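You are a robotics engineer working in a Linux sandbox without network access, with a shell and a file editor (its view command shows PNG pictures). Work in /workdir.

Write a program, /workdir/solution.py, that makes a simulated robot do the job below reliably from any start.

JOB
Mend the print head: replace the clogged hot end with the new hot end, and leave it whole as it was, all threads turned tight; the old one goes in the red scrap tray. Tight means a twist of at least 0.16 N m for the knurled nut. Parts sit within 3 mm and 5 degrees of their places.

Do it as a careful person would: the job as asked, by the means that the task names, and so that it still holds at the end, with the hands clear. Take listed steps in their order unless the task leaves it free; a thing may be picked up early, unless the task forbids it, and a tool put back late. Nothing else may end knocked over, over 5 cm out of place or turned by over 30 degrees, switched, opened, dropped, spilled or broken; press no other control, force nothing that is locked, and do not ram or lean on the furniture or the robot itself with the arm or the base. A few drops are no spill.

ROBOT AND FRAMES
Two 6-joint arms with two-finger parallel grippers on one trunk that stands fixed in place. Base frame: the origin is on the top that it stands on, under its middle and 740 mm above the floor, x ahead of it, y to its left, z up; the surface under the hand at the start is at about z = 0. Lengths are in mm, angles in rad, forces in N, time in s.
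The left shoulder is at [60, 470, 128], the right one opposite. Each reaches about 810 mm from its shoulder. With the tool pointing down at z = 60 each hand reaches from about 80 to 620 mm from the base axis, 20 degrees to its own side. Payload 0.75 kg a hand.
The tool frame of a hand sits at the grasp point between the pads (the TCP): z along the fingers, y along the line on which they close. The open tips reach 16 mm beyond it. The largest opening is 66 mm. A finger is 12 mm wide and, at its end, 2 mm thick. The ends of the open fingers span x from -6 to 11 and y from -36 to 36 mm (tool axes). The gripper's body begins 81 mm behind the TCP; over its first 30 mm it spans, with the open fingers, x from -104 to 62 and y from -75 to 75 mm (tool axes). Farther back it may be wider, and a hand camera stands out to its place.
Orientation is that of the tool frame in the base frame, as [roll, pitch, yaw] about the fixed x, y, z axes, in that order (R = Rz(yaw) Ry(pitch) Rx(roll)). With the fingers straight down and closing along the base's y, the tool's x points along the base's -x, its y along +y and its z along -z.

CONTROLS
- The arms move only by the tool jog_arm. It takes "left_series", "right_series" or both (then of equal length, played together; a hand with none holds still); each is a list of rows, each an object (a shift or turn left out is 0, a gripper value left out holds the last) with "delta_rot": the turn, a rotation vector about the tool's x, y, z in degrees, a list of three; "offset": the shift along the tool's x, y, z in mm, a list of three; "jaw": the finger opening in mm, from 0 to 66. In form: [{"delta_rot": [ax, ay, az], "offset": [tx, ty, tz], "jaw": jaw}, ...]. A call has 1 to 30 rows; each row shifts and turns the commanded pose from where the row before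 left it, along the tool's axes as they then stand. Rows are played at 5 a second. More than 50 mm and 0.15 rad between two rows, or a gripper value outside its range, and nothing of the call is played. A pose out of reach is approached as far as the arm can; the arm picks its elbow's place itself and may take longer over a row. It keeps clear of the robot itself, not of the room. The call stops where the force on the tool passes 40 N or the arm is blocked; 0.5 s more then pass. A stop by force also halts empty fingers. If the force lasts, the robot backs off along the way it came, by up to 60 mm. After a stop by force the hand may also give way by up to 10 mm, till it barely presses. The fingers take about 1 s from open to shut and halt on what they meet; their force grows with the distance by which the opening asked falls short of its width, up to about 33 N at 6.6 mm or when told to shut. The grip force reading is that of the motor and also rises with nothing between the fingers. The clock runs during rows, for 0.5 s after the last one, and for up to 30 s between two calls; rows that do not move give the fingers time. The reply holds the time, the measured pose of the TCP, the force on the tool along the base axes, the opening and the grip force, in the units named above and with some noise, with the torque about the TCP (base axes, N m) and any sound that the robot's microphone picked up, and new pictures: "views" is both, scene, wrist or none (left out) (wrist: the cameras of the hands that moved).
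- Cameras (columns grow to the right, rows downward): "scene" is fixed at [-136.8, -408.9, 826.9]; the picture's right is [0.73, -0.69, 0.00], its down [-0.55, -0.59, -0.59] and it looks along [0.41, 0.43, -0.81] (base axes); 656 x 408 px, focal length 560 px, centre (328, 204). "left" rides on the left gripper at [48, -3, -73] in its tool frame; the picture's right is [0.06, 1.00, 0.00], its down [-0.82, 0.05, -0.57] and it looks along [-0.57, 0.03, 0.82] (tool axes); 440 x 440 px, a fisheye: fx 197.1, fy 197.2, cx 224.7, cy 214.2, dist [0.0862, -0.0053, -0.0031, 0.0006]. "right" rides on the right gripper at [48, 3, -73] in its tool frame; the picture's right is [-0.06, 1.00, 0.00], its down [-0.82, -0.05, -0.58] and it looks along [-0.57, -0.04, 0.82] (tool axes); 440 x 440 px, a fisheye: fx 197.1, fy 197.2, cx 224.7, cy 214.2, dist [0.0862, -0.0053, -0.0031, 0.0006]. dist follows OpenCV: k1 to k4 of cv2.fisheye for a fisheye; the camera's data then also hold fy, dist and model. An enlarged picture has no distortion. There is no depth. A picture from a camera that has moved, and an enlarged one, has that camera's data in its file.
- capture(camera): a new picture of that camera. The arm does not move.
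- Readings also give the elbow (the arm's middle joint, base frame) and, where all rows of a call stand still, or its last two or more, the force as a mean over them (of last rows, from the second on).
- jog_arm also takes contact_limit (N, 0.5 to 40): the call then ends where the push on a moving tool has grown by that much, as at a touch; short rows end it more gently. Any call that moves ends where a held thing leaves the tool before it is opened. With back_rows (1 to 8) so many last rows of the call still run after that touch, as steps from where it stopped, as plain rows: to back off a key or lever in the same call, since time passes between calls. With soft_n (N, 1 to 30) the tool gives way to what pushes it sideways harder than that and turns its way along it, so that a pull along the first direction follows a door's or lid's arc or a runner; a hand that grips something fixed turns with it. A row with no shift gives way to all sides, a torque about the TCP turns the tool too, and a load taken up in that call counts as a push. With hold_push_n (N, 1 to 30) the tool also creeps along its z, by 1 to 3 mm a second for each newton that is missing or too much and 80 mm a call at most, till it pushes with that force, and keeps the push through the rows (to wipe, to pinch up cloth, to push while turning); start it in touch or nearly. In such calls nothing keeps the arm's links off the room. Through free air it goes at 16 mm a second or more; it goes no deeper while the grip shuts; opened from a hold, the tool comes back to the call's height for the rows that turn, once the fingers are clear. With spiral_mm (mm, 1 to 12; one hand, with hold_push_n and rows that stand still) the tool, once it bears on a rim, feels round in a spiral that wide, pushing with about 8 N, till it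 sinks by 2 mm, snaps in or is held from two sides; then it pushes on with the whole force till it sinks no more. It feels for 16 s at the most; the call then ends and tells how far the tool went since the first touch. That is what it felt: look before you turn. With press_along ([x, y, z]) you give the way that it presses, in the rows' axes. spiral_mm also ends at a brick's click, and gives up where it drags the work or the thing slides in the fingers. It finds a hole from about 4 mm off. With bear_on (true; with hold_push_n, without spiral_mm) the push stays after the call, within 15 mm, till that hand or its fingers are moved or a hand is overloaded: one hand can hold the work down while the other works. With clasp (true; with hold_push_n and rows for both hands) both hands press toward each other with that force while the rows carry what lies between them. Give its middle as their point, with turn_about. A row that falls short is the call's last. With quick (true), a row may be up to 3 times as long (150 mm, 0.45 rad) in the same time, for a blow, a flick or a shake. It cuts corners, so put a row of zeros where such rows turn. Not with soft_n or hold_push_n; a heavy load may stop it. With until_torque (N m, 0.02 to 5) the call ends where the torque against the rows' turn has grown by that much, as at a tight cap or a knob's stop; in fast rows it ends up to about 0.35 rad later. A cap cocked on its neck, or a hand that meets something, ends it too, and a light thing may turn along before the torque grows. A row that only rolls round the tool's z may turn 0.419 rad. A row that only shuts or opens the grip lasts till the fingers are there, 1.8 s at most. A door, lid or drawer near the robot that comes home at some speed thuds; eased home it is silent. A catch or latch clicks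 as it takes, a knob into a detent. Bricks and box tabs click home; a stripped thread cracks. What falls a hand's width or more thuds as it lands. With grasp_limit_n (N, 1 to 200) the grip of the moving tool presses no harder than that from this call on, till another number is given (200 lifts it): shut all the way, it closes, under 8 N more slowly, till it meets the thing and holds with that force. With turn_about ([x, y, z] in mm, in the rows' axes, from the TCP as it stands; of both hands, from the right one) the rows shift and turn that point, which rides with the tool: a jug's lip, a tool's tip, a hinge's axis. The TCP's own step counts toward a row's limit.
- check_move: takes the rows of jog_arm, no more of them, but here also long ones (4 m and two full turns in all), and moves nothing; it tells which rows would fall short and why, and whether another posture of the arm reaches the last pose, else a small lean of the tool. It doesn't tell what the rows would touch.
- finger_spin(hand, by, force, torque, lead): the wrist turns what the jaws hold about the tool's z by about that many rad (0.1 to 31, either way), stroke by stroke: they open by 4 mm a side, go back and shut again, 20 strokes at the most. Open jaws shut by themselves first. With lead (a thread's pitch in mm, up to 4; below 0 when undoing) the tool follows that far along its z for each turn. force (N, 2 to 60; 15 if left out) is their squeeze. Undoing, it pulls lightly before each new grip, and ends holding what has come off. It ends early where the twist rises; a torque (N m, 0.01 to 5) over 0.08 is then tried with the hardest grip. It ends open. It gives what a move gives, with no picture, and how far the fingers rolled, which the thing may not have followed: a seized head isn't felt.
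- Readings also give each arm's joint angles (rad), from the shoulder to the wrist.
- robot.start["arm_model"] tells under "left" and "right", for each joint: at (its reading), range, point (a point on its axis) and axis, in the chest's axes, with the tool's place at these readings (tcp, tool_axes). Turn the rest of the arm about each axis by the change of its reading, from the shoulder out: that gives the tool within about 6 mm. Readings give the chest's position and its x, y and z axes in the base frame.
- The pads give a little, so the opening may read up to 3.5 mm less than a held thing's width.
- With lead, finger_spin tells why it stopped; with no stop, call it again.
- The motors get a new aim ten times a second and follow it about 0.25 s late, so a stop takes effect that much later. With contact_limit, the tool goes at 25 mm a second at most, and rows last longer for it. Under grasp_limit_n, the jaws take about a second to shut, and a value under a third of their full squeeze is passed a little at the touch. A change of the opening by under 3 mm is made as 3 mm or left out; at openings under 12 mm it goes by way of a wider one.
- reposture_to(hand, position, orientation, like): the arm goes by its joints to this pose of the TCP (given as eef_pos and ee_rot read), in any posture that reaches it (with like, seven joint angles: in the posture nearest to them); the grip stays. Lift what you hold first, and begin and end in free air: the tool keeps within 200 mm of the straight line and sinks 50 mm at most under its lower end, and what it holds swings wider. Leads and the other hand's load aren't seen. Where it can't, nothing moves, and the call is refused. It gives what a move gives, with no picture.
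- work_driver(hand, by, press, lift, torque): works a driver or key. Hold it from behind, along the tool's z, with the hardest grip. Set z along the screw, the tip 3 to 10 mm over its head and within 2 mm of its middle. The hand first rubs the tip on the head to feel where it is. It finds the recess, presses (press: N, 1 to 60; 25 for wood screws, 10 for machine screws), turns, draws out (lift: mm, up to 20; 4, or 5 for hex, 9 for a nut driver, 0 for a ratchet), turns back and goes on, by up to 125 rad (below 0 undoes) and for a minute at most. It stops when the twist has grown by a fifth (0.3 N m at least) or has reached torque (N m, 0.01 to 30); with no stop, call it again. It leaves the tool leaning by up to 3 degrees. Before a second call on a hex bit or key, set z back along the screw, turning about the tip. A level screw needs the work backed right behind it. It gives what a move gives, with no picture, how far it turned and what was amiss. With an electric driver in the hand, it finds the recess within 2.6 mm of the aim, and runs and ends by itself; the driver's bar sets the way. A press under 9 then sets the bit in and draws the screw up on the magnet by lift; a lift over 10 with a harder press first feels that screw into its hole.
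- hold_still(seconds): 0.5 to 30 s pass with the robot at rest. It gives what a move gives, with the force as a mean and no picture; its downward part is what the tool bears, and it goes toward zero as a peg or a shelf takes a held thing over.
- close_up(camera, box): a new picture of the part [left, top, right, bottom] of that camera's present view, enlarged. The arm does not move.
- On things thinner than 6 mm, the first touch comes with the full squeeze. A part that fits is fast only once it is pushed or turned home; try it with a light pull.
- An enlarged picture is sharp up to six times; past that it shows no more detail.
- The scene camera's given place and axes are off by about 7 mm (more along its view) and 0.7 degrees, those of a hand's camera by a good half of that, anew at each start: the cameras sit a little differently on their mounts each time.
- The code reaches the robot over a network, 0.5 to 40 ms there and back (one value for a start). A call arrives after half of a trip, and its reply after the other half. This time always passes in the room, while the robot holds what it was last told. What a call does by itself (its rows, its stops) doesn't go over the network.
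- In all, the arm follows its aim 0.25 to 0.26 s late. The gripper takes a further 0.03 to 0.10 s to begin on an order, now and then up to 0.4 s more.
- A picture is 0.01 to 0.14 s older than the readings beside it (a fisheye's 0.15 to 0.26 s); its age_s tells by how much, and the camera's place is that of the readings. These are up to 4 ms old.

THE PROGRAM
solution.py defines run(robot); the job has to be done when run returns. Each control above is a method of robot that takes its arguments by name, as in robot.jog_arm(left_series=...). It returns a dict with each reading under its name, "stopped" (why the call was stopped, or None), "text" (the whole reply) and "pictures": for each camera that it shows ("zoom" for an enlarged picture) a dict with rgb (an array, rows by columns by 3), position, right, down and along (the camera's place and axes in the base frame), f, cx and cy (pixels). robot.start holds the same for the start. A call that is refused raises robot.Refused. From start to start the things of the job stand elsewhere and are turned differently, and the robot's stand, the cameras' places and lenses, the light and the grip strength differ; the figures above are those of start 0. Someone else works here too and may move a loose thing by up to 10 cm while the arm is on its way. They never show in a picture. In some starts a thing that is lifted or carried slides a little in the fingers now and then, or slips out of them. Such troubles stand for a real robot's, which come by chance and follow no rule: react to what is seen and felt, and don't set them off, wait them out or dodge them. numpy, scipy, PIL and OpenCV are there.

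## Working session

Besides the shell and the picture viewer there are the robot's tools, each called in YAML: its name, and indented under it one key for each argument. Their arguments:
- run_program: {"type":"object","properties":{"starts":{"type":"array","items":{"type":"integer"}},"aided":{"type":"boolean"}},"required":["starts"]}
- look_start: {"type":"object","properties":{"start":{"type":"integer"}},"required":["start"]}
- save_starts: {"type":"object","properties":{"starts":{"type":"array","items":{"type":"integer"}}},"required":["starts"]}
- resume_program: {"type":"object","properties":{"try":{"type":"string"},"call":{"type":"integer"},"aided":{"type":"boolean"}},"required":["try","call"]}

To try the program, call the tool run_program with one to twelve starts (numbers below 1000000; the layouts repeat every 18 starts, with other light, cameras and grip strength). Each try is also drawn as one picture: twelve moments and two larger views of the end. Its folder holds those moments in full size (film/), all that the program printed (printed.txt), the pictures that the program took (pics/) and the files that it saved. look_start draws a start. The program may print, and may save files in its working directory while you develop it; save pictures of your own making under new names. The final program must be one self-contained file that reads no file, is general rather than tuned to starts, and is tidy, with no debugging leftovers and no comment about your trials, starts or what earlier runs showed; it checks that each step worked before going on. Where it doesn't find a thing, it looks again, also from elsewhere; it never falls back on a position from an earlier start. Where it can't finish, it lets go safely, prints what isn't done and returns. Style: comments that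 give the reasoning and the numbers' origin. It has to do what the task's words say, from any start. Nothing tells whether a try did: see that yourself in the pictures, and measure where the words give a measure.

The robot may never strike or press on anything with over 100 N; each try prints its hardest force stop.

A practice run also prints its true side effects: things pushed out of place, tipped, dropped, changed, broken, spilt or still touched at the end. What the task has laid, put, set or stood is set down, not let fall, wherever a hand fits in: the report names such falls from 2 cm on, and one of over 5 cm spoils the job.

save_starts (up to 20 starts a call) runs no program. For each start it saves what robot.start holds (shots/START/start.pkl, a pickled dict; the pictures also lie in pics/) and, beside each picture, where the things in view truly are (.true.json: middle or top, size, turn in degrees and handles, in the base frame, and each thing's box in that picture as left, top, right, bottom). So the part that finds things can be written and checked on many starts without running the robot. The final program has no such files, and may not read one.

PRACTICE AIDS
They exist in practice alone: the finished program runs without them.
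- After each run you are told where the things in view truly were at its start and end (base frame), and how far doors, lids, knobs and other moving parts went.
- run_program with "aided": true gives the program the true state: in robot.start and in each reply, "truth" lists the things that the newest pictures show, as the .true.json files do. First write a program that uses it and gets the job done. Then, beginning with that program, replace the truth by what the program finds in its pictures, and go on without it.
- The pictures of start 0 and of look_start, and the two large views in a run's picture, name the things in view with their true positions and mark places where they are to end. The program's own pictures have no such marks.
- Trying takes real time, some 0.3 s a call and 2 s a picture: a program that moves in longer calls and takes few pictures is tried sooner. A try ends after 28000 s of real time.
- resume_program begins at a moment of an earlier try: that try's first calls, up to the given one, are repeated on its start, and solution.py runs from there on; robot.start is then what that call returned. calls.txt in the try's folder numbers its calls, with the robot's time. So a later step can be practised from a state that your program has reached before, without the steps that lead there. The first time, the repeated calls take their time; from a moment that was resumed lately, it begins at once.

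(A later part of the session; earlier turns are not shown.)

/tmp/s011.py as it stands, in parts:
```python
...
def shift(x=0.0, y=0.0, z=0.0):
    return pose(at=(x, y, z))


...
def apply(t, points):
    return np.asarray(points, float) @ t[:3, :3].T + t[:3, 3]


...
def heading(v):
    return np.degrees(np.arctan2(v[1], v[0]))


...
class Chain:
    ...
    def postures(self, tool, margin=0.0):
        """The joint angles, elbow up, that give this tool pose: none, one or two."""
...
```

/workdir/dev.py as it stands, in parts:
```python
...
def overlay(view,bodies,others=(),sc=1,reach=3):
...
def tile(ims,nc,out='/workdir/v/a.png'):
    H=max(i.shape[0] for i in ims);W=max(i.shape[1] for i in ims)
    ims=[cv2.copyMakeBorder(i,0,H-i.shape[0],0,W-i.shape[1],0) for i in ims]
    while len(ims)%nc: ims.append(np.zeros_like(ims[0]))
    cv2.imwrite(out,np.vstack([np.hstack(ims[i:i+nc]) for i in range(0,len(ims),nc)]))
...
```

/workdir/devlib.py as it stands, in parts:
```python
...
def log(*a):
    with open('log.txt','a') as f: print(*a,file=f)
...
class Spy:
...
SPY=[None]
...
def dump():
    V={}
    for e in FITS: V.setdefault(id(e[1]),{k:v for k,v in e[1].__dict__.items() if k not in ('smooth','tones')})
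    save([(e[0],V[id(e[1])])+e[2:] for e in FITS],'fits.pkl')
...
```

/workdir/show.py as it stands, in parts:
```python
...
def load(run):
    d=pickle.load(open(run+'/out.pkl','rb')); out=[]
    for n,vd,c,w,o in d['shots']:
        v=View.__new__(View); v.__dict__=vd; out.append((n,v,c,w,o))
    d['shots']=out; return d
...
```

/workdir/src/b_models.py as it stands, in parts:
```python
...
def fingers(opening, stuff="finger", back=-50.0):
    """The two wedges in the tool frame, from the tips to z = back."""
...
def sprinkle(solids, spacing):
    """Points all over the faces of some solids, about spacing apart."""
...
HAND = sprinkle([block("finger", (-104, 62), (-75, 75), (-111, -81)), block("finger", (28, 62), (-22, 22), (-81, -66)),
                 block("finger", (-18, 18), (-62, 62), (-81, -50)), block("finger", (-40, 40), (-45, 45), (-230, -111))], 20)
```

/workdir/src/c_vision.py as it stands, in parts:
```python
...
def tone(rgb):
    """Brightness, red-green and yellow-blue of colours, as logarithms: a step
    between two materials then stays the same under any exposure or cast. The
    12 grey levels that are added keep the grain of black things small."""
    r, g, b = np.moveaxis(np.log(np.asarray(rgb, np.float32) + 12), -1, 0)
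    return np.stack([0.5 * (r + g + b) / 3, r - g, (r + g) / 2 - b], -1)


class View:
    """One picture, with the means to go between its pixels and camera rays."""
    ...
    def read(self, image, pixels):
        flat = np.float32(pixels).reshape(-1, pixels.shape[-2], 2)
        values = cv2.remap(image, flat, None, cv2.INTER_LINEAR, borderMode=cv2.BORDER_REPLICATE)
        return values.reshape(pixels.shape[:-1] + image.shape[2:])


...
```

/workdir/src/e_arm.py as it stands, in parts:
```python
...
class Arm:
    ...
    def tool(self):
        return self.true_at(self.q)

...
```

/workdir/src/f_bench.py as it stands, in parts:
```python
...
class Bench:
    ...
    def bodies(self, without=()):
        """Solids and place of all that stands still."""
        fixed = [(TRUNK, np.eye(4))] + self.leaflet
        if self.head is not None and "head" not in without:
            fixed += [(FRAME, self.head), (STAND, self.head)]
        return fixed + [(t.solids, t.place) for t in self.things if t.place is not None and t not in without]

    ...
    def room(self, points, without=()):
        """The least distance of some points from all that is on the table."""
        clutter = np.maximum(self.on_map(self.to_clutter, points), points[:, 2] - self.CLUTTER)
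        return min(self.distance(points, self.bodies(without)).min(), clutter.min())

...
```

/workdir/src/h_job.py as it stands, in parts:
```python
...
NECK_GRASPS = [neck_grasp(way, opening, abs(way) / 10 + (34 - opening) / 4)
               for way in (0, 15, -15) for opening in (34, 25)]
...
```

```bash
cd /workdir && cat src/g_hands.py
```

```text
# ---------------------------------------------------------------------------
# Handling: ways through free air, finding, picking up and setting down.
# ---------------------------------------------------------------------------


# The middle of the pads, in the tool frame.
PAD = np.array([3.0, 0.0, 9.0])


class Grasp:
    """A tool pose in a thing's frame, the thing's width there, the opening for
    the way in, and how much room (mm) it is worth to use a better one."""

    def __init__(self, tool, width, opening, cost=0.0):
        self.tool, self.width, self.opening, self.cost = tool, width, opening, cost


class Hands:
    HOVER = 70.0
    # Tool places from which a wrist camera overlooks the work, best first.
    LOOKOUTS = [("right", (200, -150, 260)), ("left", (210, 150, 260)), ("right", (270, -20, 240)),
                ("left", (300, 110, 250)), ("right", (150, -20, 240)), ("right", (260, -250, 240))]

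    def __init__(self, robot):
        self.arms = {side: Arm(robot, side) for side in ("right", "left")}
        self.right = self.arms["right"]
        self.bench = Bench()
        self.working = None

    # -- ways

    def outline(self, arm, opening=None):
        """Points on a hand and its load, in the tool frame."""
        points = [HAND, sprinkle(fingers(arm.opening if opening is None else opening), 9)]
        return np.vstack(points + ([apply(arm.held.grip, arm.held.points)] if arm.held else []))

    @staticmethod
    def easy(arm, q):
        """A wall may stand close behind an arm, so its upper arm leans back by
        0.25 rad at most; a wrist that is nearly straight can't follow rows."""
        return q[1] > -0.25 and q[4] > 0.3

    def posture(self, arm, target):
        """The easy posture for a tool pose, with 0.12 rad to spare in each joint."""
        return next((q for q in arm.chain.postures(target, 0.12) if self.easy(arm, q)), None)

    def travel(self, arm, target, jaw=None, speed=150):
        """Up, across and down to target, no higher than it takes to pass
        everything by 12 mm."""
        if self.working not in (None, arm):
            self.rest(self.working)
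        self.working = arm
        near = self.posture(arm, target)
        if near is None:
            raise Unreachable("a pose is out of the %s arm's reach" % arm.side)
        points, here = self.outline(arm, max(arm.opening, jaw or 0)), arm.tool
        low = min(here[2, 3], target[2, 3])
        for height in np.arange(low, 360, 15):
            try:
                up = arm.line(arm.q, shift(z=max(height - here[2, 3], 0)) @ here, 80)
                above = arm.joints_for(shift(z=max(height - target[2, 3], 0)) @ target, near)
                across, down = arm.arc(up[-1], above, speed), arm.line(above, target, 80)
            except Unreachable:
                continue
            passes = [apply(arm.true_at(q), points) for q in across]
            if all(self.easy(arm, q) or not self.easy(arm, arm.q) for q in across) and all(
                    p[:, 2].min() > 12 and self.bench.room(p) > 12 for p in passes):
                if jaw is not None and height > here[2, 3]:
                    arm.follow(up)
                    up = []
                return arm.follow(up + across + down, jaw, rest=2)
        raise Unreachable("the %s arm finds no free way" % arm.side)

    def rest(self, arm):
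        """Takes an arm off the work, to above the leaflets and to its own side."""
        self.working = None
        self.travel(arm, shift(380, np.sign(arm.chain.shoulder[1]) * 420, 320) @ DOWN, speed=200)
        self.working = None

    # -- finding

    def look_from(self, side, place):
        arm = self.arms[side]
        self.travel(arm, shift(*place) @ DOWN, jaw=66, speed=200)
        if not arm.calibrated:
            arm.calibrate()
        return arm, arm.picture()

    def find_head(self, arm, view):
        bench, fits = self.bench, []
        seats = [shift(0, side * STUD, DECK + 33) for side in (1, -1)]
        whole = FRAME + placed(EXTRUDER, shift(z=DECK)) + placed(NUT, seats[0]) + placed(NUT, seats[1])
        for guess in head_guesses(view, arm.camera):
            fits.append(fit(view, whole, inv(arm.camera) @ guess, spread(8, 4), [arm.in_the_way()], search=9))
        found = max(fits, key=lambda f: f.share, default=None)
        if found is None or found.share < 0.7:
            return False
        # The picture tells how the camera is tilted; with that known, the
        # head's place is taken anew and the arm's base is put back on its own.
        bench.head = levelled(arm.camera @ found.place)
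        arm.learn(bench.head, found)
        bench.head = levelled(inv(twist(arm.state[12:18] * [1, 1, 0, 0, 0, 1])) @ bench.head)
        arm.state[[12, 13, 17]] = 0
        for thing in bench.nuts + [bench.extruder, bench.old]:
            thing.place = bench.seat(thing)
        return True

    def survey(self):
        """Finds the print head, the tray, the new hot end and the leaflet."""
        bench, sides = self.bench, set()
        self.rest(self.arms["left"])
        for side, place in self.LOOKOUTS:
            arm, view = self.look_from(side, place)
            if bench.head is None and not self.find_head(arm, view):
                continue
            bench.sight_head(arm, view)
            bench.sight_head(arm)
            for thing in (bench.tray, bench.new):
                if thing.place is None:
                    bench.spot(arm, view, thing)
            bench.chart(arm, view)
            sides.add(side)
            if len(sides) == 2 and self.right.calibrated and bench.tray.place is not None and bench.new.place is not None:
                bench.find_leaflet()
                return
        raise Trouble("the print head, the scrap tray or the new hot end is not to be seen")

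    def find(self, thing):
        """Looks for a thing from above where it was last, then from all lookouts."""
        thing.place, views = None, list(self.LOOKOUTS)
        if thing.last_place is not None:
            x, y, _ = apply(thing.last_place, thing.points.mean(0))
            sides = sorted(self.arms, key=lambda side: self.arms[side] is not self.working)
            views = [(side, (np.clip(x + 20, 150, 290), y, 200)) for side in sides] + views
        for side, place in views:
            try:
                arm, view = self.look_from(side, place)
            except Unreachable:
                continue
            self.bench.sight_head(arm, view)
            if self.bench.spot(arm, view, thing):
                self.bench.chart(arm, view)
                return
        raise Trouble("the %s is not to be seen" % thing.name)

    # -- picking up

    def choose(self, thing, place, grasps, arms):
        """The arm and grasp with the most room for the way in, or None if no
        finger would pass with 2 mm to spare."""
        options = []
        for arm in arms:
            for grasp in grasps:
                ways = [place @ grasp.tool @ shift(z=-back) for back in (0, 15, 35, self.HOVER)]
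                if all(self.posture(arm, tool) is not None for tool in ways[::3]):
                    points = np.vstack([HAND, sprinkle(fingers(grasp.opening), 6)])
                    room = min(self.bench.room(apply(tool, points), [thing, *self.bench.under(thing)]) for tool in ways)
                    if room > 2:
                        options.append((min(room, 8) - grasp.cost + (arm is self.working), len(options), arm, grasp))
        return max(options)[2:] if options else None

    def approach(self, arm, thing, grasp):
        """Brings the open fingers round a thing, looking at it twice on the way.
        False if it is no longer where it was."""
        bench = self.bench
        self.travel(arm, thing.place @ grasp.tool @ shift(z=-self.HOVER), jaw=grasp.opening)
        for back in (22, 0):
            if bench.seated(thing):
                if not bench.sight_head(arm):
                    raise Trouble("the print head is not to be made out")
            else:
                found = bench.measure(arm, thing, thing.place, thing.DOUBT)
                strayed = np.abs(apply(found.place, thing.points) - apply(thing.place, thing.points)).max()
                if found.share < 0.55:
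                    thing.place = None
                    return False
                bench.put(thing, found.place)
                if strayed > 12:
                    return False
            target = thing.place @ grasp.tool @ shift(z=-back)
            if not back:
                arm.settle(target @ shift(z=-22), PAD, 1.0, 2.0, tries=4)
            if not arm.go(target, **({} if back else {"contact_limit": 18})):
                arm.go(target @ shift(z=-30))
                return False
        arm.settle(target, PAD, 0.8, 1.0, tries=6)
        return True

    def take(self, arm, thing, grasp):
        """Notes that the shut fingers hold a thing. They have centred it and
        turned it square to themselves; the rest is as it lay."""
        off = untwist(inv(arm.tool) @ thing.place @ grasp.tool) * [1, 0, 1, 0, 1, 0]
        thing.grip, thing.width = twist(off) @ inv(grasp.tool), grasp.width
        thing.last_place, thing.place, arm.held = thing.place, None, thing

    def pick(self, thing, grasps, arms, lift=30):
        """Picks a thing up and returns the arm that holds it."""
        for _ in range(6):
            if thing.place is None:
                self.find(thing)
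            choice = self.choose(thing, thing.place, grasps, arms)
            if choice is None:
                raise Unreachable("there is no room to grip the %s" % thing.name)
            arm, grasp = choice
            if not self.approach(arm, thing, grasp):
                continue
            if abs(arm.jaws(0, grasp_limit_n=200) - grasp.width) < 2.5:
                self.take(arm, thing, grasp)
                arm.go(shift(z=lift) @ arm.tool, speed=40)
                return arm
            arm.jaws(grasp.opening)
            arm.go(arm.tool @ shift(z=-self.HOVER))
        raise Trouble("the %s can't be gripped" % thing.name)

    def check_grip(self, arm):
        """Measures how the held thing sits: it can slide along the pads and
        turn about the line on which they close."""
        thing = arm.held
        solids, seen = placed(thing.solids, thing.grip), inv(arm.eye)
        view = arm.close_up(corners(solids, seen), margin=20)
        others = self.bench.seen_by(arm, [thing])
        found = fit(view, solids, seen, spread((3, 0.3, 3), (0.5, 5, 0.5)), others, reaches=(24, 12, 8, 5, 3, 3))
        if found.share < 0.5:
            return False
        thing.grip = arm.eye @ found.place @ thing.grip
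        return True

    # -- setting down

    def release(self, arm, back=45):
        thing = arm.held
        thing.place = thing.last_place = arm.tool @ thing.grip
        arm.held, here = None, arm.tool
        arm.jaws(thing.width + 14)
        arm.go(here @ shift(z=-back))

    def lay(self, arm, places):
        """Sets the held thing down on the first of some places (a function that
        lists them anew from the map) that the hand can reach and that is still
        free when it gets there."""
        thing, bench = arm.held, self.bench

        def fits(place):
            tools = [shift(z=rise) @ place @ inv(thing.grip) for rise in (0, 25, self.HOVER)]
            points = self.outline(arm, thing.width + 14)
            return all(self.posture(arm, tool) is not None for tool in tools) and all(
                bench.room(apply(tool, points), bench.under(thing)) > 8 for tool in tools)

        for _ in range(5):
            place = next(filter(fits, places()), None)
            if place is None:
                break
            self.travel(arm, shift(z=self.HOVER) @ place @ inv(thing.grip), speed=120)
            view = arm.picture()
            if thing is bench.old and not bench.spot(arm, view, bench.tray):
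                raise Moved("the scrap tray has gone")
            bench.chart(arm, view)
            self.check_grip(arm)
            again = min(places(), key=lambda other: np.abs(other - place).sum(), default=None)
            if again is None or np.linalg.norm(gap(again, place)[:3]) > 15 or not fits(again):
                continue
            tool = again @ inv(thing.grip)
            arm.go(shift(z=10) @ tool)
            arm.settle(shift(z=10) @ tool, PAD, 2.0, 1.5, tries=3)
            # The arm is soft: it has touched down once it stays behind its aim.
            for depth in (2, 5, 8, 11):
                if not arm.go(shift(z=-depth) @ tool, speed=25, contact_limit=10) or arm.tool[2, 3] > tool[2, 3] - depth + 1.5:
                    break
            self.release(arm)
            return
        raise Trouble("there is no free place for the %s" % thing.name)
```

```bash
cd /workdir && cat src/h_job.py devlib.py exp.py dev.py mk.sh; ls runs/016_start6 runs/016_start6/film | head -60
```

```text
# ---------------------------------------------------------------------------
# The job, in the order of the leaflet.
# ---------------------------------------------------------------------------

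# A nut is held on the roll axis, with the finger tips 2 mm under its knurl.
NUT_GRASPS = [Grasp(shift(z=19) @ turn("z", way) @ DOWN, 24, 38) for way in range(0, 360, 30)]
# The extruder is too long for the jaws; across motor and wheel it is balanced.
EXTRUDER_GRASPS = [Grasp(shift(7, 0, 34) @ turn("z", way) @ DOWN @ shift(-3.5), 55.5, 66) for way in (90, -90)]


def neck_grasp(way, opening, cost=0.0):
    """From the side, 16 degrees toward the nozzle and with the camera on that
    side: the hand is then nearly upright over a lying hot end, and its camera
    clears the table when the hot end stands in the carriage."""
    return Grasp(shift(z=12.3) @ turn("z", way) @ turn("y", 106) @ shift(*-PAD), 15.5, opening, cost)


NECK_GRASPS = [neck_grasp(way, opening, abs(way) / 10 + (34 - opening) / 4)
               for way in (0, 15, -15) for opening in (34, 25)]
FIN_GRASPS = [Grasp(shift(z=-14) @ turn("z", way) @ turn("y", 90 + lean) @ turn("z", flip) @ shift(*-PAD), 21.5, opening,
                    (abs(way) + abs(lean)) / 10 + (38 - opening) / 4)
              for way in (0, 15, -15) for lean in (0, 18, -18) for flip in (0, 180) for opening in (38, 30)]


def laid(spot, azimuth):
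    """A hot end lying with its middle over a spot, on the rim of its flange."""
    return spot @ turn("z", azimuth) @ shift(21, 0, 13.9) @ turn("y", 84)


class Job(Hands):
    # Strokes run between these angles of the last joint, whose range is 175.
    SWING = 150
    # The thread rises 0.8 mm a turn (measured), so this much in a stroke.
    LEAD = 0.8 * 2 * SWING / 360

    def roll_pose(self, place, degrees):
        """The tool pointing down at a place, with its last joint at an angle."""
        return shift(*place[:3, 3]) @ turn("z", heading(place[:2, 3] - self.right.chain.shoulder[:2]) - degrees) @ DOWN

    def stuck(self, arm):
        """Whether what the fingers hold stays down under a light pull (8 mm of
        aim is some 12 N)."""
        aim, height = arm.aim, arm.tool[2, 3]
        arm.play([shift(z=8) @ aim], rest=2)
        if arm.tool[2, 3] - height > 2:
            return False
        arm.play([aim])
        return True

    def next_stroke(self, arm, target, begin):
        arm.jaws(36)
        arm.roll(begin)
        arm.settle(target, (0, 0, 10), 1.2, 1.2, tries=5)

    def unscrew(self, nut):
        arm = self.right
        target = self.roll_pose(nut.place @ shift(z=19.5), self.SWING)
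        grasp = Grasp(inv(nut.place) @ target, 24, 36)
        if not self.approach(arm, nut, grasp):
            raise Trouble("the fingers don't get round a nut")
        for _ in range(16):
            if abs(arm.jaws(0, grasp_limit_n=20) - grasp.width) > 2.5:
                raise Trouble("a nut is not between the fingers")
            arm.roll(-self.SWING)
            if not self.stuck(arm):
                nut.place = arm.tool @ inv(grasp.tool)
                self.take(arm, nut, grasp)
                arm.jaws(0, grasp_limit_n=200)
                arm.go(shift(z=15) @ arm.tool, speed=40)
                return
            target = shift(z=self.LEAD) @ target
            self.next_stroke(arm, target, self.SWING)
        raise Trouble("a nut doesn't come off")

    def park(self, arm, radius):
        """Sets the held part down upright, turned as it is or by quarter turns."""
        now = heading((arm.tool @ arm.held.grip)[:3, 0])
        self.lay(arm, lambda: (spot @ turn("z", now + way) for spot in self.bench.free_spots(radius)
                               for way in (0, 90, -90, 180)))

    def take_off_nut(self, nut):
        self.unscrew(nut)
        self.park(self.right, 14)

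    def take_off_extruder(self):
        self.pick(self.bench.extruder, EXTRUDER_GRASPS, [self.right], lift=STUD_TOP - DECK + 10)
        self.park(self.right, 42)

    def scrap_old(self):
        bench = self.bench
        grasp = neck_grasp(90, 30)
        arm = self.pick(bench.old, [grasp], [self.right], lift=70)
        bench.old.grip = bench.old.grip @ turn("z", 90)
        self.lay(arm, lambda: (laid(bench.tray.place @ shift(z=4), way) for way in (0, 180, 30, -30, 150, -150)))

    def hold_over(self, arm, place, height):
        """The tool pose that holds the part at a height over a place."""
        return place @ shift(z=height) @ inv(arm.held.grip)

    def fit_hot_end(self):
        bench, new = self.bench, self.bench.new
        arm = self.pick(new, NECK_GRASPS, list(self.arms.values()))
        new.grip = new.grip @ turn("z", heading(inv(new.grip)[:3, 2]))
        seat = bench.seat(new) @ turn("z", 90 if arm is self.right else -90)
        self.travel(arm, self.hold_over(arm, seat @ shift(-80), 42), speed=120)
        bench.sight_head(arm)
        self.check_grip(arm)
        self.travel(arm, self.hold_over(arm, seat, 75), speed=100)
        arm.settle(self.hold_over(arm, seat, 75), apply(new.grip, (0, 0, -55)), 1.0, 2.0)
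        arm.go(self.hold_over(arm, seat, 36), contact_limit=12)
        bench.sight_head(arm)
        self.check_grip(arm)
        arm.settle(self.hold_over(arm, seat, 35), apply(new.grip, (0, 0, -30)), 0.4, 1.5)
        for height in (26, 12, -2):
            arm.go(self.hold_over(arm, seat, height), contact_limit=12)
        self.release(arm, 70)
        new.place = bench.seat(new)

    def fit_extruder(self):
        bench, extruder = self.bench, self.bench.extruder
        arm, seat = self.pick(extruder, EXTRUDER_GRASPS, [self.right]), bench.seat(extruder)
        self.travel(arm, self.hold_over(arm, seat, 56), speed=120)
        bench.sight_head(arm)
        self.check_grip(arm)
        arm.go(self.hold_over(arm, seat, 44))
        bench.sight_head(arm)
        arm.settle(self.hold_over(arm, seat, 43), extruder.grip[:3, 3], 0.3, 1.5)
        for height in (35, 20, 10, -2):
            arm.go(self.hold_over(arm, seat, height), contact_limit=12)
        self.release(arm)
        extruder.place = seat

    def start_nut(self, nut):
        bench = self.bench
        arm, seat = self.pick(nut, NUT_GRASPS, [self.right]), bench.seat(nut)
        seat = self.roll_pose(seat, -self.SWING) @ pose(nut.grip[:3, :3])
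        seat = levelled(seat) @ shift(z=DECK + 33)
        self.travel(arm, self.hold_over(arm, seat, 24), speed=120)
        bench.sight_head(arm)
        self.check_grip(arm)
        arm.go(self.hold_over(arm, seat, 11))
        bench.sight_head(arm)
        arm.settle(self.hold_over(arm, seat, 10), nut.grip[:3, 3], 0.3, 1.5)
        return seat

import pickle,io,time
np.set_printoptions(precision=2,suppress=True,linewidth=200)
def log(*a):
    with open('log.txt','a') as f: print(*a,file=f)
def deg6(v): return np.r_[v[:3],np.degrees(v[3:])]
def extra(r): return [l[:300] for l in r['text'].split('\n') if not l.startswith(('left','right','chest','time'))]
class Spy:
    def __init__(s,r): s.r=r; s.n=0; s.start=r.start; s.Refused=r.Refused; s.truth={}; s.t=0; s.eat(r.start)
    def eat(s,x):
        s.t=x.get('time',s.t)
        if x.get('truth'): s.last=x['truth']
        for t in x.get('truth') or []: s.truth[t['name']]=t
    def __getattr__(s,k):
        def f(**a):
            x=getattr(s.r,k)(**a); s.n+=1; s.eat(x)
            if x.get('stopped'): log('   STOP',s.n,x['stopped'][:140])
            e=[l for l in extra(x) if l.startswith(('sound','heard','microphone'))]
            if e: log('   SOUND',s.n,e)
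            return x
        return f
SPY=[None]
class _P(pickle.Pickler):
    def persistent_id(s,o):
        if isinstance(o,Spy): return 'robot'
        if isinstance(o,type) and globals().get(o.__name__) is o and o.__module__==Arm.__module__: return o.__name__
class _U(pickle.Unpickler):
    def persistent_load(s,n): return SPY[0] if n=='robot' else globals()[n]
def save(o,name):
    with open(name,'wb') as f: _P(f).dump(o)
def restore(path): return _U(open(path,'rb')).load()
def checkpoint(job,name):
    save((job,SPY[0].n),'ck_%s.pkl'%name); log('== %s call %d t %.0f'%(name,SPY[0].n,SPY[0].t))
FITS=[]
_fit=fit
def fit(view,solids,guess,doubt,others=(),search=0,reaches=(12,8,5,3,3)):
    f=_fit(view,solids,guess,doubt,others,search,reaches)
    FITS.append((SPY[0].n if SPY[0] else 0,view,solids,guess,doubt,others,search,f.place.copy(),f.share,f.count)); return f
def dump():
    V={}
    for e in FITS: V.setdefault(id(e[1]),{k:v for k,v in e[1].__dict__.items() if k not in ('smooth','tones')})
    save([(e[0],V[id(e[1])])+e[2:] for e in FITS],'fits.pkl')
def trace(cls,name,fn):
    o=getattr(cls,name)
    def f(s,*a,**k):
        pre=fn(s,a,k,None,True); r=o(s,*a,**k); m=fn(s,a,k,(pre,r),False)
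        if m: log('  %d'%SPY[0].n,m)
        return r
    setattr(cls,name,f)
def _sight(s,a,k,x,pre):
    if pre: return a[0].tool
    return 'sight %s %.2f n%d %s'%(x[1],FITS[-1][-2],FITS[-1][-1],deg6(gap(x[0],a[0].tool)).round(1))
trace(Bench,'sight_head',_sight)
def _meas(s,a,k,x,pre):
    if not pre: return 'measure %s %.2f n%d %s'%(a[1].name,x[1].share,x[1].count,deg6(gap(a[2],x[1].place)).round(1))
trace(Bench,'measure',_meas)
def _grip(s,a,k,x,pre):
    if pre: return a[0].held.grip
    return 'grip %.2f n%d %s'%(FITS[-1][-2],FITS[-1][-1],deg6(gap(x[0],a[0].held.grip)).round(1))
trace(Hands,'check_grip',_grip)
def _go(s,a,k,x,pre):
    if not pre and 'contact_limit' in k: return 'touch-go %s miss %s F %s'%(x[1],deg6(gap(a[0],s.tool)).round(1),s.force)
trace(Arm,'go',_go)
def _settle(s,a,k,x,pre):
    if pre: return SPY[0].n
    if not x[1]: return 'settle failed %d %s'%(SPY[0].n-x[0],(apply(s.tool,a[1])-apply(a[0],a[1])).round(1))
trace(Arm,'settle',_settle)
def run(robot):
  SPY[0]=robot=Spy(robot)
  try: run2(robot)
  finally: dump()
def run2(robot):
    j=Job(robot); b=j.bench
    j.survey(); checkpoint(j,'survey')
    for k,n in enumerate(b.nuts): j.take_off_nut(n); checkpoint(j,'nut%d'%k)
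    j.take_off_extruder(); checkpoint(j,'extruder')
    j.scrap_old(); checkpoint(j,'old')
    j.fit_hot_end(); checkpoint(j,'new')
    j.fit_extruder(); checkpoint(j,'refit')
    j.seat=j.start_nut(b.nuts[0]); checkpoint(j,'over')
import pickle,glob,sys,time,json
exec(open('/workdir/src/a_geom.py').read())
import os
if os.path.exists('/workdir/src/b_models.py'): exec(open('/workdir/src/b_models.py').read())
exec(open('/workdir/src/c_vision.py').read())
for _f in sorted(glob.glob('/workdir/src/[d-z]_*.py')): exec(open(_f).read())
np.set_printoptions(precision=2,suppress=True,linewidth=200)
def deg6(v): return np.r_[v[:3],np.degrees(v[3:])]
def overlay(view,bodies,others=(),sc=1,reach=3):
    im=cv2.resize(view.rgb,None,fx=sc,fy=sc,interpolation=cv2.INTER_CUBIC)[...,::-1].copy()
    for k,(s,p) in enumerate(bodies):
        o=Outline(view,s,p,list(others)+[b for j,b in enumerate(bodies) if j!=k])
        if len(o.points)==0: continue
        t,l=o.match(view,p,reach); px=view.pixels(apply(p,o.points))
        e=np.abs(np.sum((px-t)*o.normals,1))
        for u,ll,ee in zip(px,l,e):
            cv2.circle(im,tuple(np.round(((u+.5)*sc-.5)*16).astype(int)),12,(0,255,0) if ll>.25 and ee<1.5 else (255,0,255),-1,cv2.LINE_AA,4)
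    return im
def tile(ims,nc,out='/workdir/v/a.png'):
    H=max(i.shape[0] for i in ims);W=max(i.shape[1] for i in ims)
    ims=[cv2.copyMakeBorder(i,0,H-i.shape[0],0,W-i.shape[1],0) for i in ims]
    while len(ims)%nc: ims.append(np.zeros_like(ims[0]))
    cv2.imwrite(out,np.vstack([np.hstack(ims[i:i+nc]) for i in range(0,len(ims),nc)]))
def readpose(r,side): return pose(Rotation.from_euler('xyz',r[side+'_ee_rot']).as_matrix(),r[side+'_eef_pos'])
def loadpic(p):
    p=p.replace('.png',''); j=json.load(open(p+'.json')); j['rgb']=cv2.imread(p+'.png')[...,::-1]; return View(j)
#!/bin/bash
cd /workdir; cat src/[a-z]_*.py devlib.py "$@" > solution.py; python3 -m py_compile solution.py; date
runs/016_start6:
calls.txt
ck_extruder.pkl
ck_nut0.pkl
ck_nut1.pkl
ck_old.pkl
ck_survey.pkl
film
film.png
fits.pkl
log.txt
pics
printed.txt
solution.py

runs/016_start6/film:
00_0s.png
01_21s.png
02_45s.png
03_64s.png
04_91s.png
05_110s.png
06_138s.png
07_164s.png
08_212s.png
09_251s.png
10_314s.png
11_354s.png
```

```bash
cd /workdir && cat runs/016_start6/log.txt | cut -c1-260; tail -20 runs/016_start6/calls.txt | cut -c1-250
```

```text
  4 sight True 0.79 n43 [ 0.4  0.   0.3 -0.   0.1  0. ]
  5 sight True 0.92 n465 [ 0.8  0.8  0.4 -0.2  0.2 -0.1]
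  6 measure scrap tray 0.94 n69 [ 0.8 -0.7 -0.1  0.1  0.2 -0.4]
  7 measure new hot end 0.69 n101 [ 1.3  2.4 -3.8 -0.8 -0.4 -3.1]
  11 sight True 0.82 n57 [ 7.1 -1.   3.2 -0.6 -1.7 -4.4]
  12 sight True 0.94 n407 [ 6.2 -0.7 -3.3 -0.2  0.2 -1.1]
== survey call 12 t 13
  15 sight True 0.90 n519 [ 0.1 -1.9  0.1 -0.3  0.2 -0.1]
  17 sight True 0.94 n435 [-0.2  0.2 -0.1 -0.  -0.  -0. ]
  19 touch-go True miss [ 0.  -0.5  0.6  0.  -0.1 -0.1] F [0.8 0.9 3.2]
  81 grip 0.34 n39 [0. 0. 0. 0. 0. 0.]
  83 touch-go True miss [ 1.3 -0.1  1.3 -0.2 -0.5 -0. ] F [1.  2.  5.8]
  84 touch-go True miss [ 1.4 -0.1  4.3 -0.1 -0.4  0.1] F [ 0.1 -0.4 14.7]
== nut0 call 86 t 138
  90 sight True 0.92 n465 [ 3.1  0.   0.4  0.1  0.  -0.2]
  92 sight True 0.89 n384 [-0.5  0.2  0.4  0.  -0.1  0.1]
  96 touch-go True miss [-0.5 -0.4 -1.4  0.1  0.2 -0. ] F [-1.7 -1.1  1.6]
  161 grip 0.31 n35 [0. 0. 0. 0. 0. 0.]
   STOP 163 stopped in row 4 (right hand): the force on the tool changed by as much as was asked; the commanded pose now lies on the row's line, as far 
  163 touch-go False miss [-0.5  0.6  2.6 -0.1 -0.  -0.4] F [ 0.5 -1.   0.3]
== nut1 call 165 t 271
  169 sight True 0.92 n450 [-0.4 -0.1 -0.2 -0.1  0.1  0. ]
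  171 sight True 0.94 n421 [-0.3 -0.   0.1  0.   0.1  0.1]
  174 touch-go True miss [-1.6 -0.4 -0.3  0.1  0.4 -0.2] F [0.7 1.2 3.8]
  182 grip 0.99 n214 [ 0.5  0.3 -0.3  0.1 -0.1  0.1]
  186 touch-go True miss [0.2 0.1 0.7 0.  0.3 0. ] F [-1.  -4.   2.1]
   STOP 187 stopped in row 2 (right hand): the force on the tool changed by as much as was asked; the commanded pose now lies on the row's line, as far 
  187 touch-go False miss [ 0.4  0.4  3.7  0.2  0.2 -0.4] F [0.3 4.8 2.2]
== extruder call 189 t 311
  193 sight True 0.86 n310 [-3.7  0.5 -1.5 -0.  -1.  -0.6]
  195 sight True 0.88 n274 [-0.2 -0.1 -0.4 -0.1  0.1 -0.2]
  198 touch-go True miss [ 0.1 -0.9  2.4  0.3  0.4  0.1] F [-2.  -5.2  1.1]
  209 measure scrap tray 1.00 n177 [-0.3  0.7  1.8  0.7  0.1  0.2]
  210 grip 0.44 n91 [0. 0. 0. 0. 0. 0.]
  214 touch-go True miss [ 0.   1.9  1.8  0.7 -0.1  0.2] F [ 0.1 -0.8  7.2]
== old call 216 t 354
197 326.4 s jog_arm
198 328.2 s jog_arm
199 329.0 s jog_arm
200 329.8 s jog_arm
201 330.6 s jog_arm
202 331.3 s jog_arm
203 332.0 s jog_arm
204 333.4 s jog_arm
205 335.9 s jog_arm
206 342.7 s jog_arm
207 345.2 s jog_arm
208 345.3 s capture
209 345.4 s close_up
210 346.1 s close_up
211 348.0 s jog_arm
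212 348.7 s jog_arm
213 349.5 s jog_arm
214 350.9 s jog_arm
215 352.3 s jog_arm
216 353.9 s jog_arm
```

View /workdir/runs/016_start6/film.png

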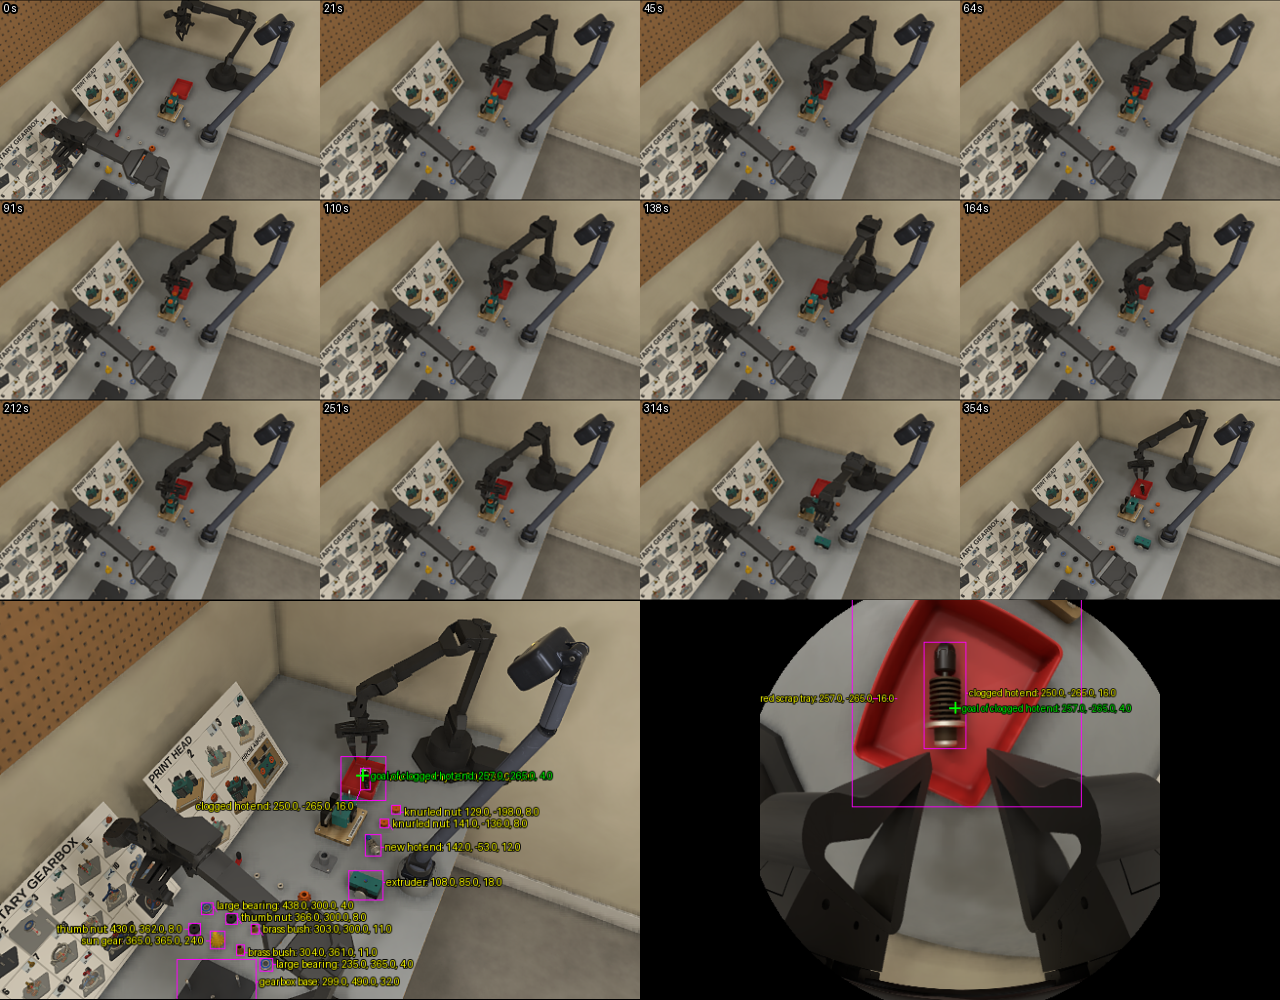

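View /workdir/start0/pics/000_scene.png

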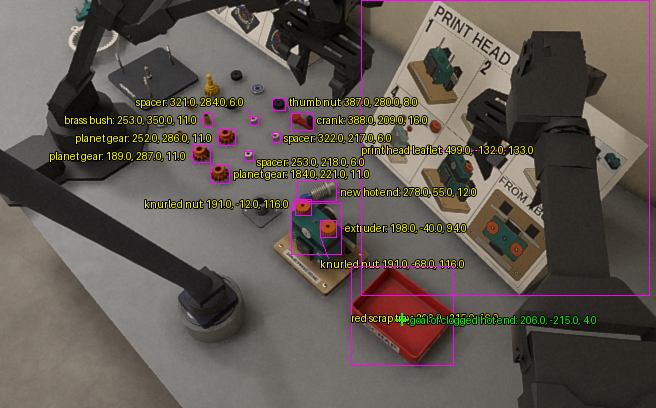

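```bash
cd /workdir && cat > dev2.py <<'E'
exec(open('/workdir/dev.py').read())
class _U(pickle.Unpickler):
    def persistent_load(s,n): return None if n=='robot' else globals()[n]
def restore(path): return _U(open(path,'rb')).load()
def mkview(d):
    v=View.__new__(View); v.__dict__.update(d); v.smooth=cv2.GaussianBlur(v.rgb.astype(np.float32),(0,0),0.8); v.tones=tone(v.smooth); return v
def fits(run): return [(e[0],mkview(e[1]))+tuple(e[2:]) for e in restore('/workdir/runs/%s/fits.pkl'%run)]
def mapimg(b,sc=3):
    im=np.array([[128]*3,[255]*3,[0,0,255]],np.uint8)[b.map][::-1,::-1].copy()
    im=cv2.resize(im,None,fx=sc,fy=sc,interpolation=cv2.INTER_NEAREST)
    for s,p in b.bodies():
        for so in s:
            c=apply(p,so.corners)[:,:2]; ij=(c-b.CORNER)/b.CELL
            px=np.c_[(b.map.shape[1]-0.5-ij[:,1])*sc,(b.map.shape[0]-.5-ij[:,0])*sc]
            cv2.polylines(im,[cv2.convexHull(px.astype(np.int32))],True,(255,0,0),1)
    return im
E
cat > t13.py <<'E'
exec(open('dev2.py').read())
j,n=restore('runs/016_start6/ck_old.pkl'); b=j.bench
print(b.new.place, heading(b.new.place[:3,2]))
for arm in j.arms.values():
  for g in NECK_GRASPS:
    ways=[b.new.place@g.tool@shift(z=-k) for k in (0,15,35,70)]
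    pts=np.vstack([HAND,sprinkle(fingers(g.opening),6)])
    print(arm.side,[np.round(arm.chain.postures(w,0.0),2).tolist() for w in ways[::3]],[round(b.room(apply(w,pts),[b.new]),1) for w in ways])
cv2.imwrite('v/a.png',mapimg(b))
print(j.right.chain.limits)
E
python3 t13.py
```

```text
[[ -0.06  -0.73  -0.68 131.31]
 [  0.06  -0.68   0.73 -28.24]
 [ -1.     0.     0.08   9.85]
 [  0.     0.     0.     1.  ]] 132.8855112753779
right [[[1.5, 0.58, 1.44, -0.15, 1.26, -0.76], [1.5, 0.58, 1.44, 2.99, -1.26, 2.38]], [[1.52, 0.53, 1.29, -0.14, 1.47, -0.77], [1.52, 0.53, 1.29, 3.0, -1.47, 2.37]]] [np.float64(-27.3), np.float64(-27.3), np.float64(-26.1), np.float64(-25.4)]
right [[[1.5, 0.58, 1.44, -0.15, 1.26, -0.76], [1.5, 0.58, 1.44, 2.99, -1.26, 2.38]], [[1.52, 0.53, 1.29, -0.14, 1.47, -0.77], [1.52, 0.53, 1.29, 3.0, -1.47, 2.37]]] [np.float64(-27.3), np.float64(-27.3), np.float64(-26.1), np.float64(-25.4)]
right [[[1.43, 0.72, 1.21, 0.01, 1.54, -0.93]], [[1.43, 0.75, 0.93, 0.01, 1.79, -0.93]]] [np.float64(-7.6), np.float64(-4.2), np.float64(0.6), np.float64(10.4)]
right [[[1.43, 0.72, 1.21, 0.01, 1.54, -0.93]], [[1.43, 0.75, 0.93, 0.01, 1.79, -0.93]]] [np.float64(-7.6), np.float64(-4.2), np.float64(0.6), np.float64(10.4)]
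right [[[1.58, 0.49, 1.64, -0.38, 1.03, -0.49], [1.58, 0.49, 1.64, 2.77, -1.03, 2.65]], [[1.63, 0.39, 1.56, -0.34, 1.22, -0.52], [1.63, 0.39, 1.56, 2.8, -1.22, 2.62]]] [np.float64(-25.5), np.float64(-29.0), np.float64(-27.1), np.float64(-27.8)]
right [[[1.58, 0.49, 1.64, -0.38, 1.03, -0.49], [1.58, 0.49, 1.64, 2.77, -1.03, 2.65]], [[1.63, 0.39, 1.56, -0.34, 1.22, -0.52], [1.63, 0.39, 1.56, 2.8, -1.22, 2.62]]] [np.float64(-25.5), np.float64(-29.0), np.float64(-27.1), np.float64(-27.8)]
left [[[-1.5, 0.5, 1.58, 0.15, 0.91, 2.38], [-1.5, 0.5, 1.58, -2.99, -0.91, -0.76]], [[-1.52, 0.37, 1.54, 0.14, 1.07, 2.39], [-1.52, 0.37, 1.54, -3.0, -1.07, -0.75]]] [np.float64(-27.3), np.float64(-27.3), np.float64(-26.1), np.float64(-25.4)]
left [[[-1.5, 0.5, 1.58, 0.15, 0.91, 2.38], [-1.5, 0.5, 1.58, -2.99, -0.91, -0.76]], [[-1.52, 0.37, 1.54, 0.14, 1.07, 2.39], [-1.52, 0.37, 1.54, -3.0, -1.07, -0.75]]] [np.float64(-27.3), np.float64(-27.3), np.float64(-26.1), np.float64(-25.4)]
left [[[-1.4, 0.43, 1.74, -0.16, 0.67, 2.62], [-1.4, 0.43, 1.74, 2.98, -0.67, -0.52]], [[-1.39, 0.26, 1.75, -0.15, 0.82, 2.61], [-1.39, 0.26, 1.75, 3.0, -0.82, -0.53]]] [np.float64(-7.6), np.float64(-4.2), np.float64(0.6), np.float64(10.4)]
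left [[[-1.4, 0.43, 1.74, -0.16, 0.67, 2.62], [-1.4, 0.43, 1.74, 2.98, -0.67, -0.52]], [[-1.39, 0.26, 1.75, -0.15, 0.82, 2.61], [-1.39, 0.26, 1.75, 3.0, -0.82, -0.53]]] [np.float64(-7.6), np.float64(-4.2), np.float64(0.6), np.float64(10.4)]
left [[[-1.58, 0.61, 1.41, 0.35, 1.17, 2.28], [-1.58, 0.61, 1.41, -2.79, -1.17, -0.86]], [[-1.63, 0.54, 1.3, 0.33, 1.35, 2.31], [-1.63, 0.54, 1.3, -2.81, -1.35, -0.84]]] [np.float64(-25.5), np.float64(-29.0), np.float64(-27.1), np.float64(-27.8)]
left [[[-1.58, 0.61, 1.41, 0.35, 1.17, 2.28], [-1.58, 0.61, 1.41, -2.79, -1.17, -0.86]], [[-1.63, 0.54, 1.3, 0.33, 1.35, 2.31], [-1.63, 0.54, 1.3, -2.81, -1.35, -0.84]]] [np.float64(-25.5), np.float64(-29.0), np.float64(-27.1), np.float64(-27.8)]
[[-3.05  3.05]
 [-1.82  1.22]
 [ 0.03  3.11]
 [-3.05  3.05]
 [-1.83  2.2 ]
 [-3.05  3.05]]
```

View /workdir/v/a.png

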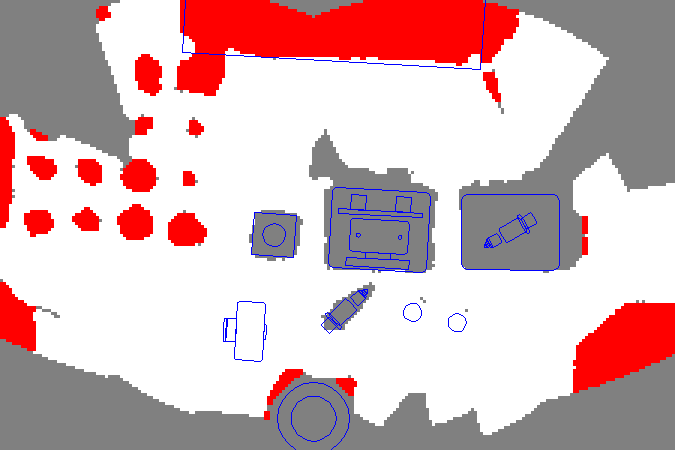

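```bash
cd /workdir && cat > t14.py <<'E'
exec(open('dev2.py').read())
F=fits('016_start6')
ims=[]
for e in F:
    if e[0] in (81,161,210,7,195,182):
        n,v,s,g,d,o,se,p,sh,c=e
        print(n,sh,c,v.size,v.focal)
        im=overlay(v,[(s,p)],o); ims.append(im)
tile(ims[:8],4)
E
python3 t14.py
```

```text
7 0.6934261391506699 101.25150440413792 [440 440] [689.1 689.1]
7 0.6934261391480209 101.251504429058 [440 440] [689.1 689.1]
81 0.3408957817939563 39.52098633065294 [440 440] [851.7 851.7]
161 0.3059471988569602 35.26625299720226 [440 440] [853.7 853.7]
182 0.9862456032402342 214.23935258853794 [440 440] [341.1 341.1]
195 0.8801660796964235 274.36517391623073 [440 440] [138.1 138.1]
210 0.43676517285626026 91.86708208001212 [440 440] [328.4 328.4]
```

View /workdir/v/a.png

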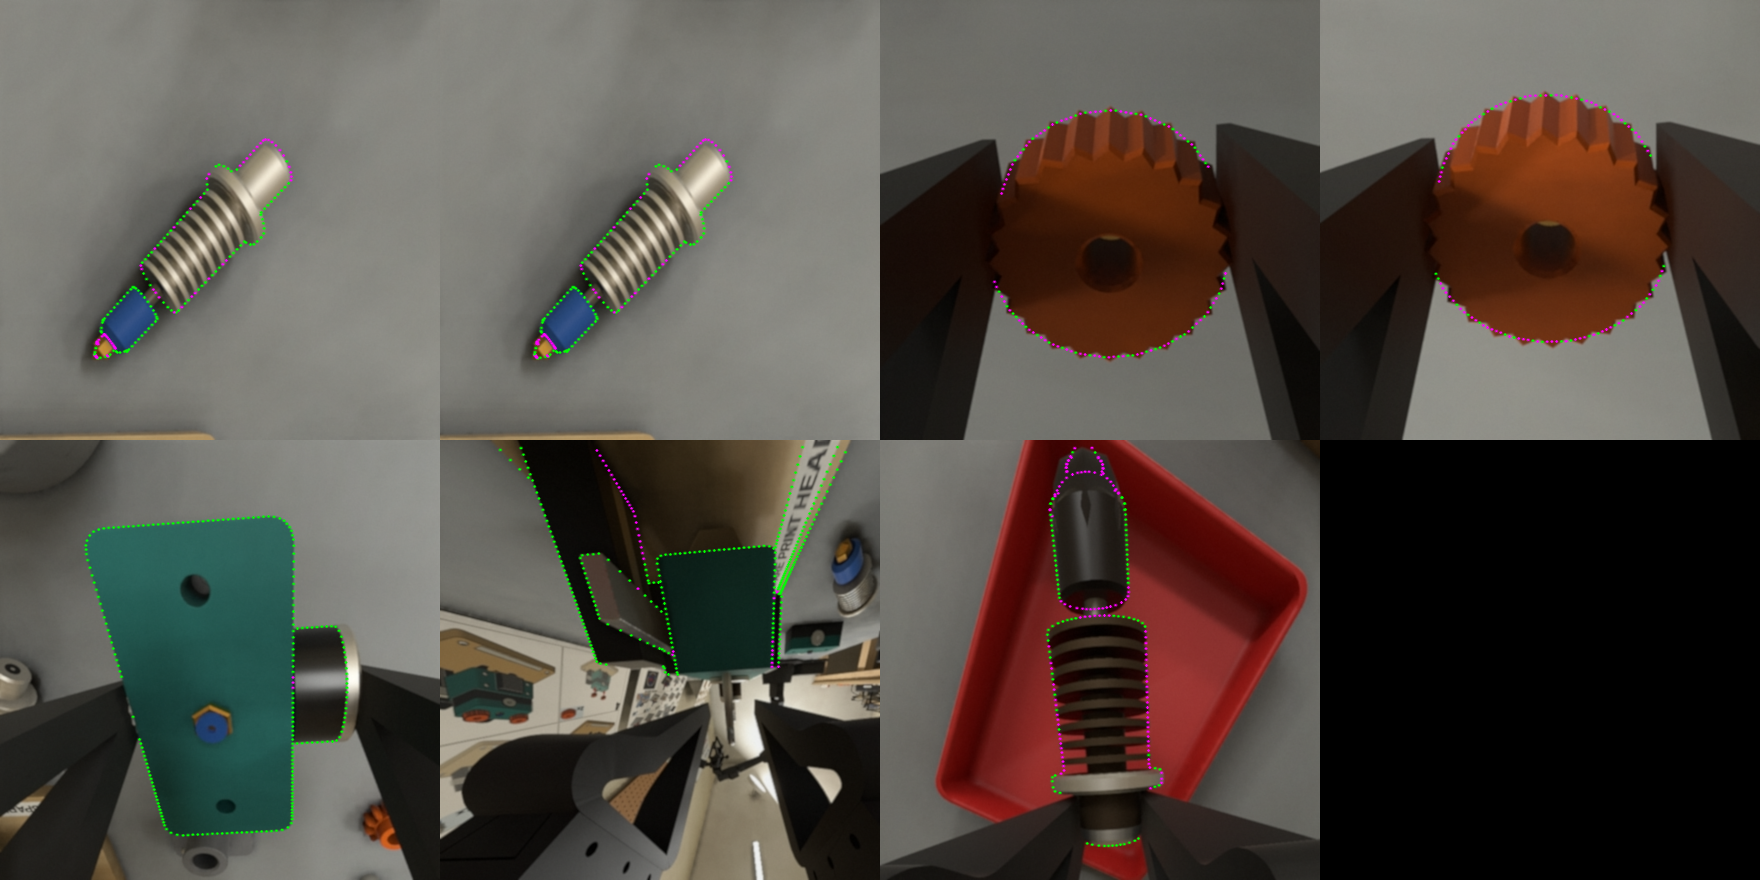

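```bash
cd /workdir && cat paramfit.py | head -50; cat > exp.py <<'E'
def run(robot):
  SPY[0]=robot=Spy(robot)
  try: run2(robot)
  finally: dump()
def run2(robot):
    j,n=restore('/workdir/runs/016_start6/ck_old.pkl'); b=j.bench; SPY[0].n=n
    a=j.right
    log(a.reading[:3,3], robot.start['right_eef_pos'])
    r=robot.jog_arm(right_series=[{'offset':[0,0,-5]}]*4,contact_limit=0.5)
    log(r['text'])
E
./mk.sh exp.py
```

```text
def paramfit(model,P0,V,iters=4,fixed=(),sd0=3,reach=(6,6,3,3,3,3,3,3),minshare=0.3):
    """V: dicts v, place, guess, doubt, others, arg, search ; model(P,arg)->solids"""
    P=dict(P0); names=list(P)
    for it in range(iters):
        H=np.eye(len(names))/sd0**2; b=np.array([(P[n]-P0[n]) for n in names])/sd0**2
        for e in V:
            v=e['v']; S=model(P,e['arg']); dS=[model({**P,n:P[n]+0.01},e['arg']) for n in names]
            f=fit(v,S,e['guess'],e['doubt'],e['others'],search=e['search']); pl=e['place']=f.place; e['fit']=f
            if f.share<minshare: continue
            o=Outline(v,S,pl,e['others']); tg,like=o.match(v,pl,reach[it])
            E=[(si,a,bb) for si,s in enumerate(S) if s.traced for a,bb in s.outline(inv(pl)[:3,3])]
            A=np.array([S[si].corners[a] for si,a,bb in E]);B=np.array([S[si].corners[bb] for si,a,bb in E])
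            t=np.einsum('nek,ek->ne',o.points[:,None]-A,B-A)/np.sum((B-A)**2,1); t=np.clip(t,0,1)
            dd=np.linalg.norm(o.points[:,None]-A-t[...,None]*(B-A),axis=2); j=dd.argmin(1); t=t[np.arange(len(j)),j][:,None]
            def pts(SS):
                A=np.array([SS[si].corners[a] for si,a,bb in E]);B=np.array([SS[si].corners[bb] for si,a,bb in E]); return A[j]*(1-t)+B[j]*t
            miss=lambda X,p:np.sum((v.pixels(apply(p,X))-tg)*o.normals,1)
            e0=miss(o.points,pl); w=o.weight*like*(like>.25)/(1+(e0/(reach[it]/3.5))**2)
            Jp=np.stack([(miss(pts(d),pl)-e0)/0.01 for d in dS],1); Jc=np.stack([(miss(o.points,pl@twist(1e-4*x))-e0)/1e-4 for x in np.eye(6)],1)
            Hcc=Jc.T@(w[:,None]*Jc)+np.diag(e['doubt']**-2.); Hpc=Jp.T@(w[:,None]*Jc); K=Hpc@np.linalg.inv(Hcc)
            H+=Jp.T@(w[:,None]*Jp)-K@Hpc.T; b+=Jp.T@(w*e0)-K@(Jc.T@(w*e0)+untwist(inv(e['guess'])@pl)/e['doubt']**2)
        for n in fixed:
            i=names.index(n); H[i,i]+=1e4; b[i]+=1e4*(P[n]-P0[n])
        for n,x in zip(names,-np.linalg.solve(H,b)): P[n]+=x
    sd=np.sqrt(np.diag(np.linalg.inv(H)))
    print(' '.join('%s=%.2f(%.2f)'%(n,P[n],s) for n,s in zip(names,sd)))
    return P
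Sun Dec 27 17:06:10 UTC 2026
```

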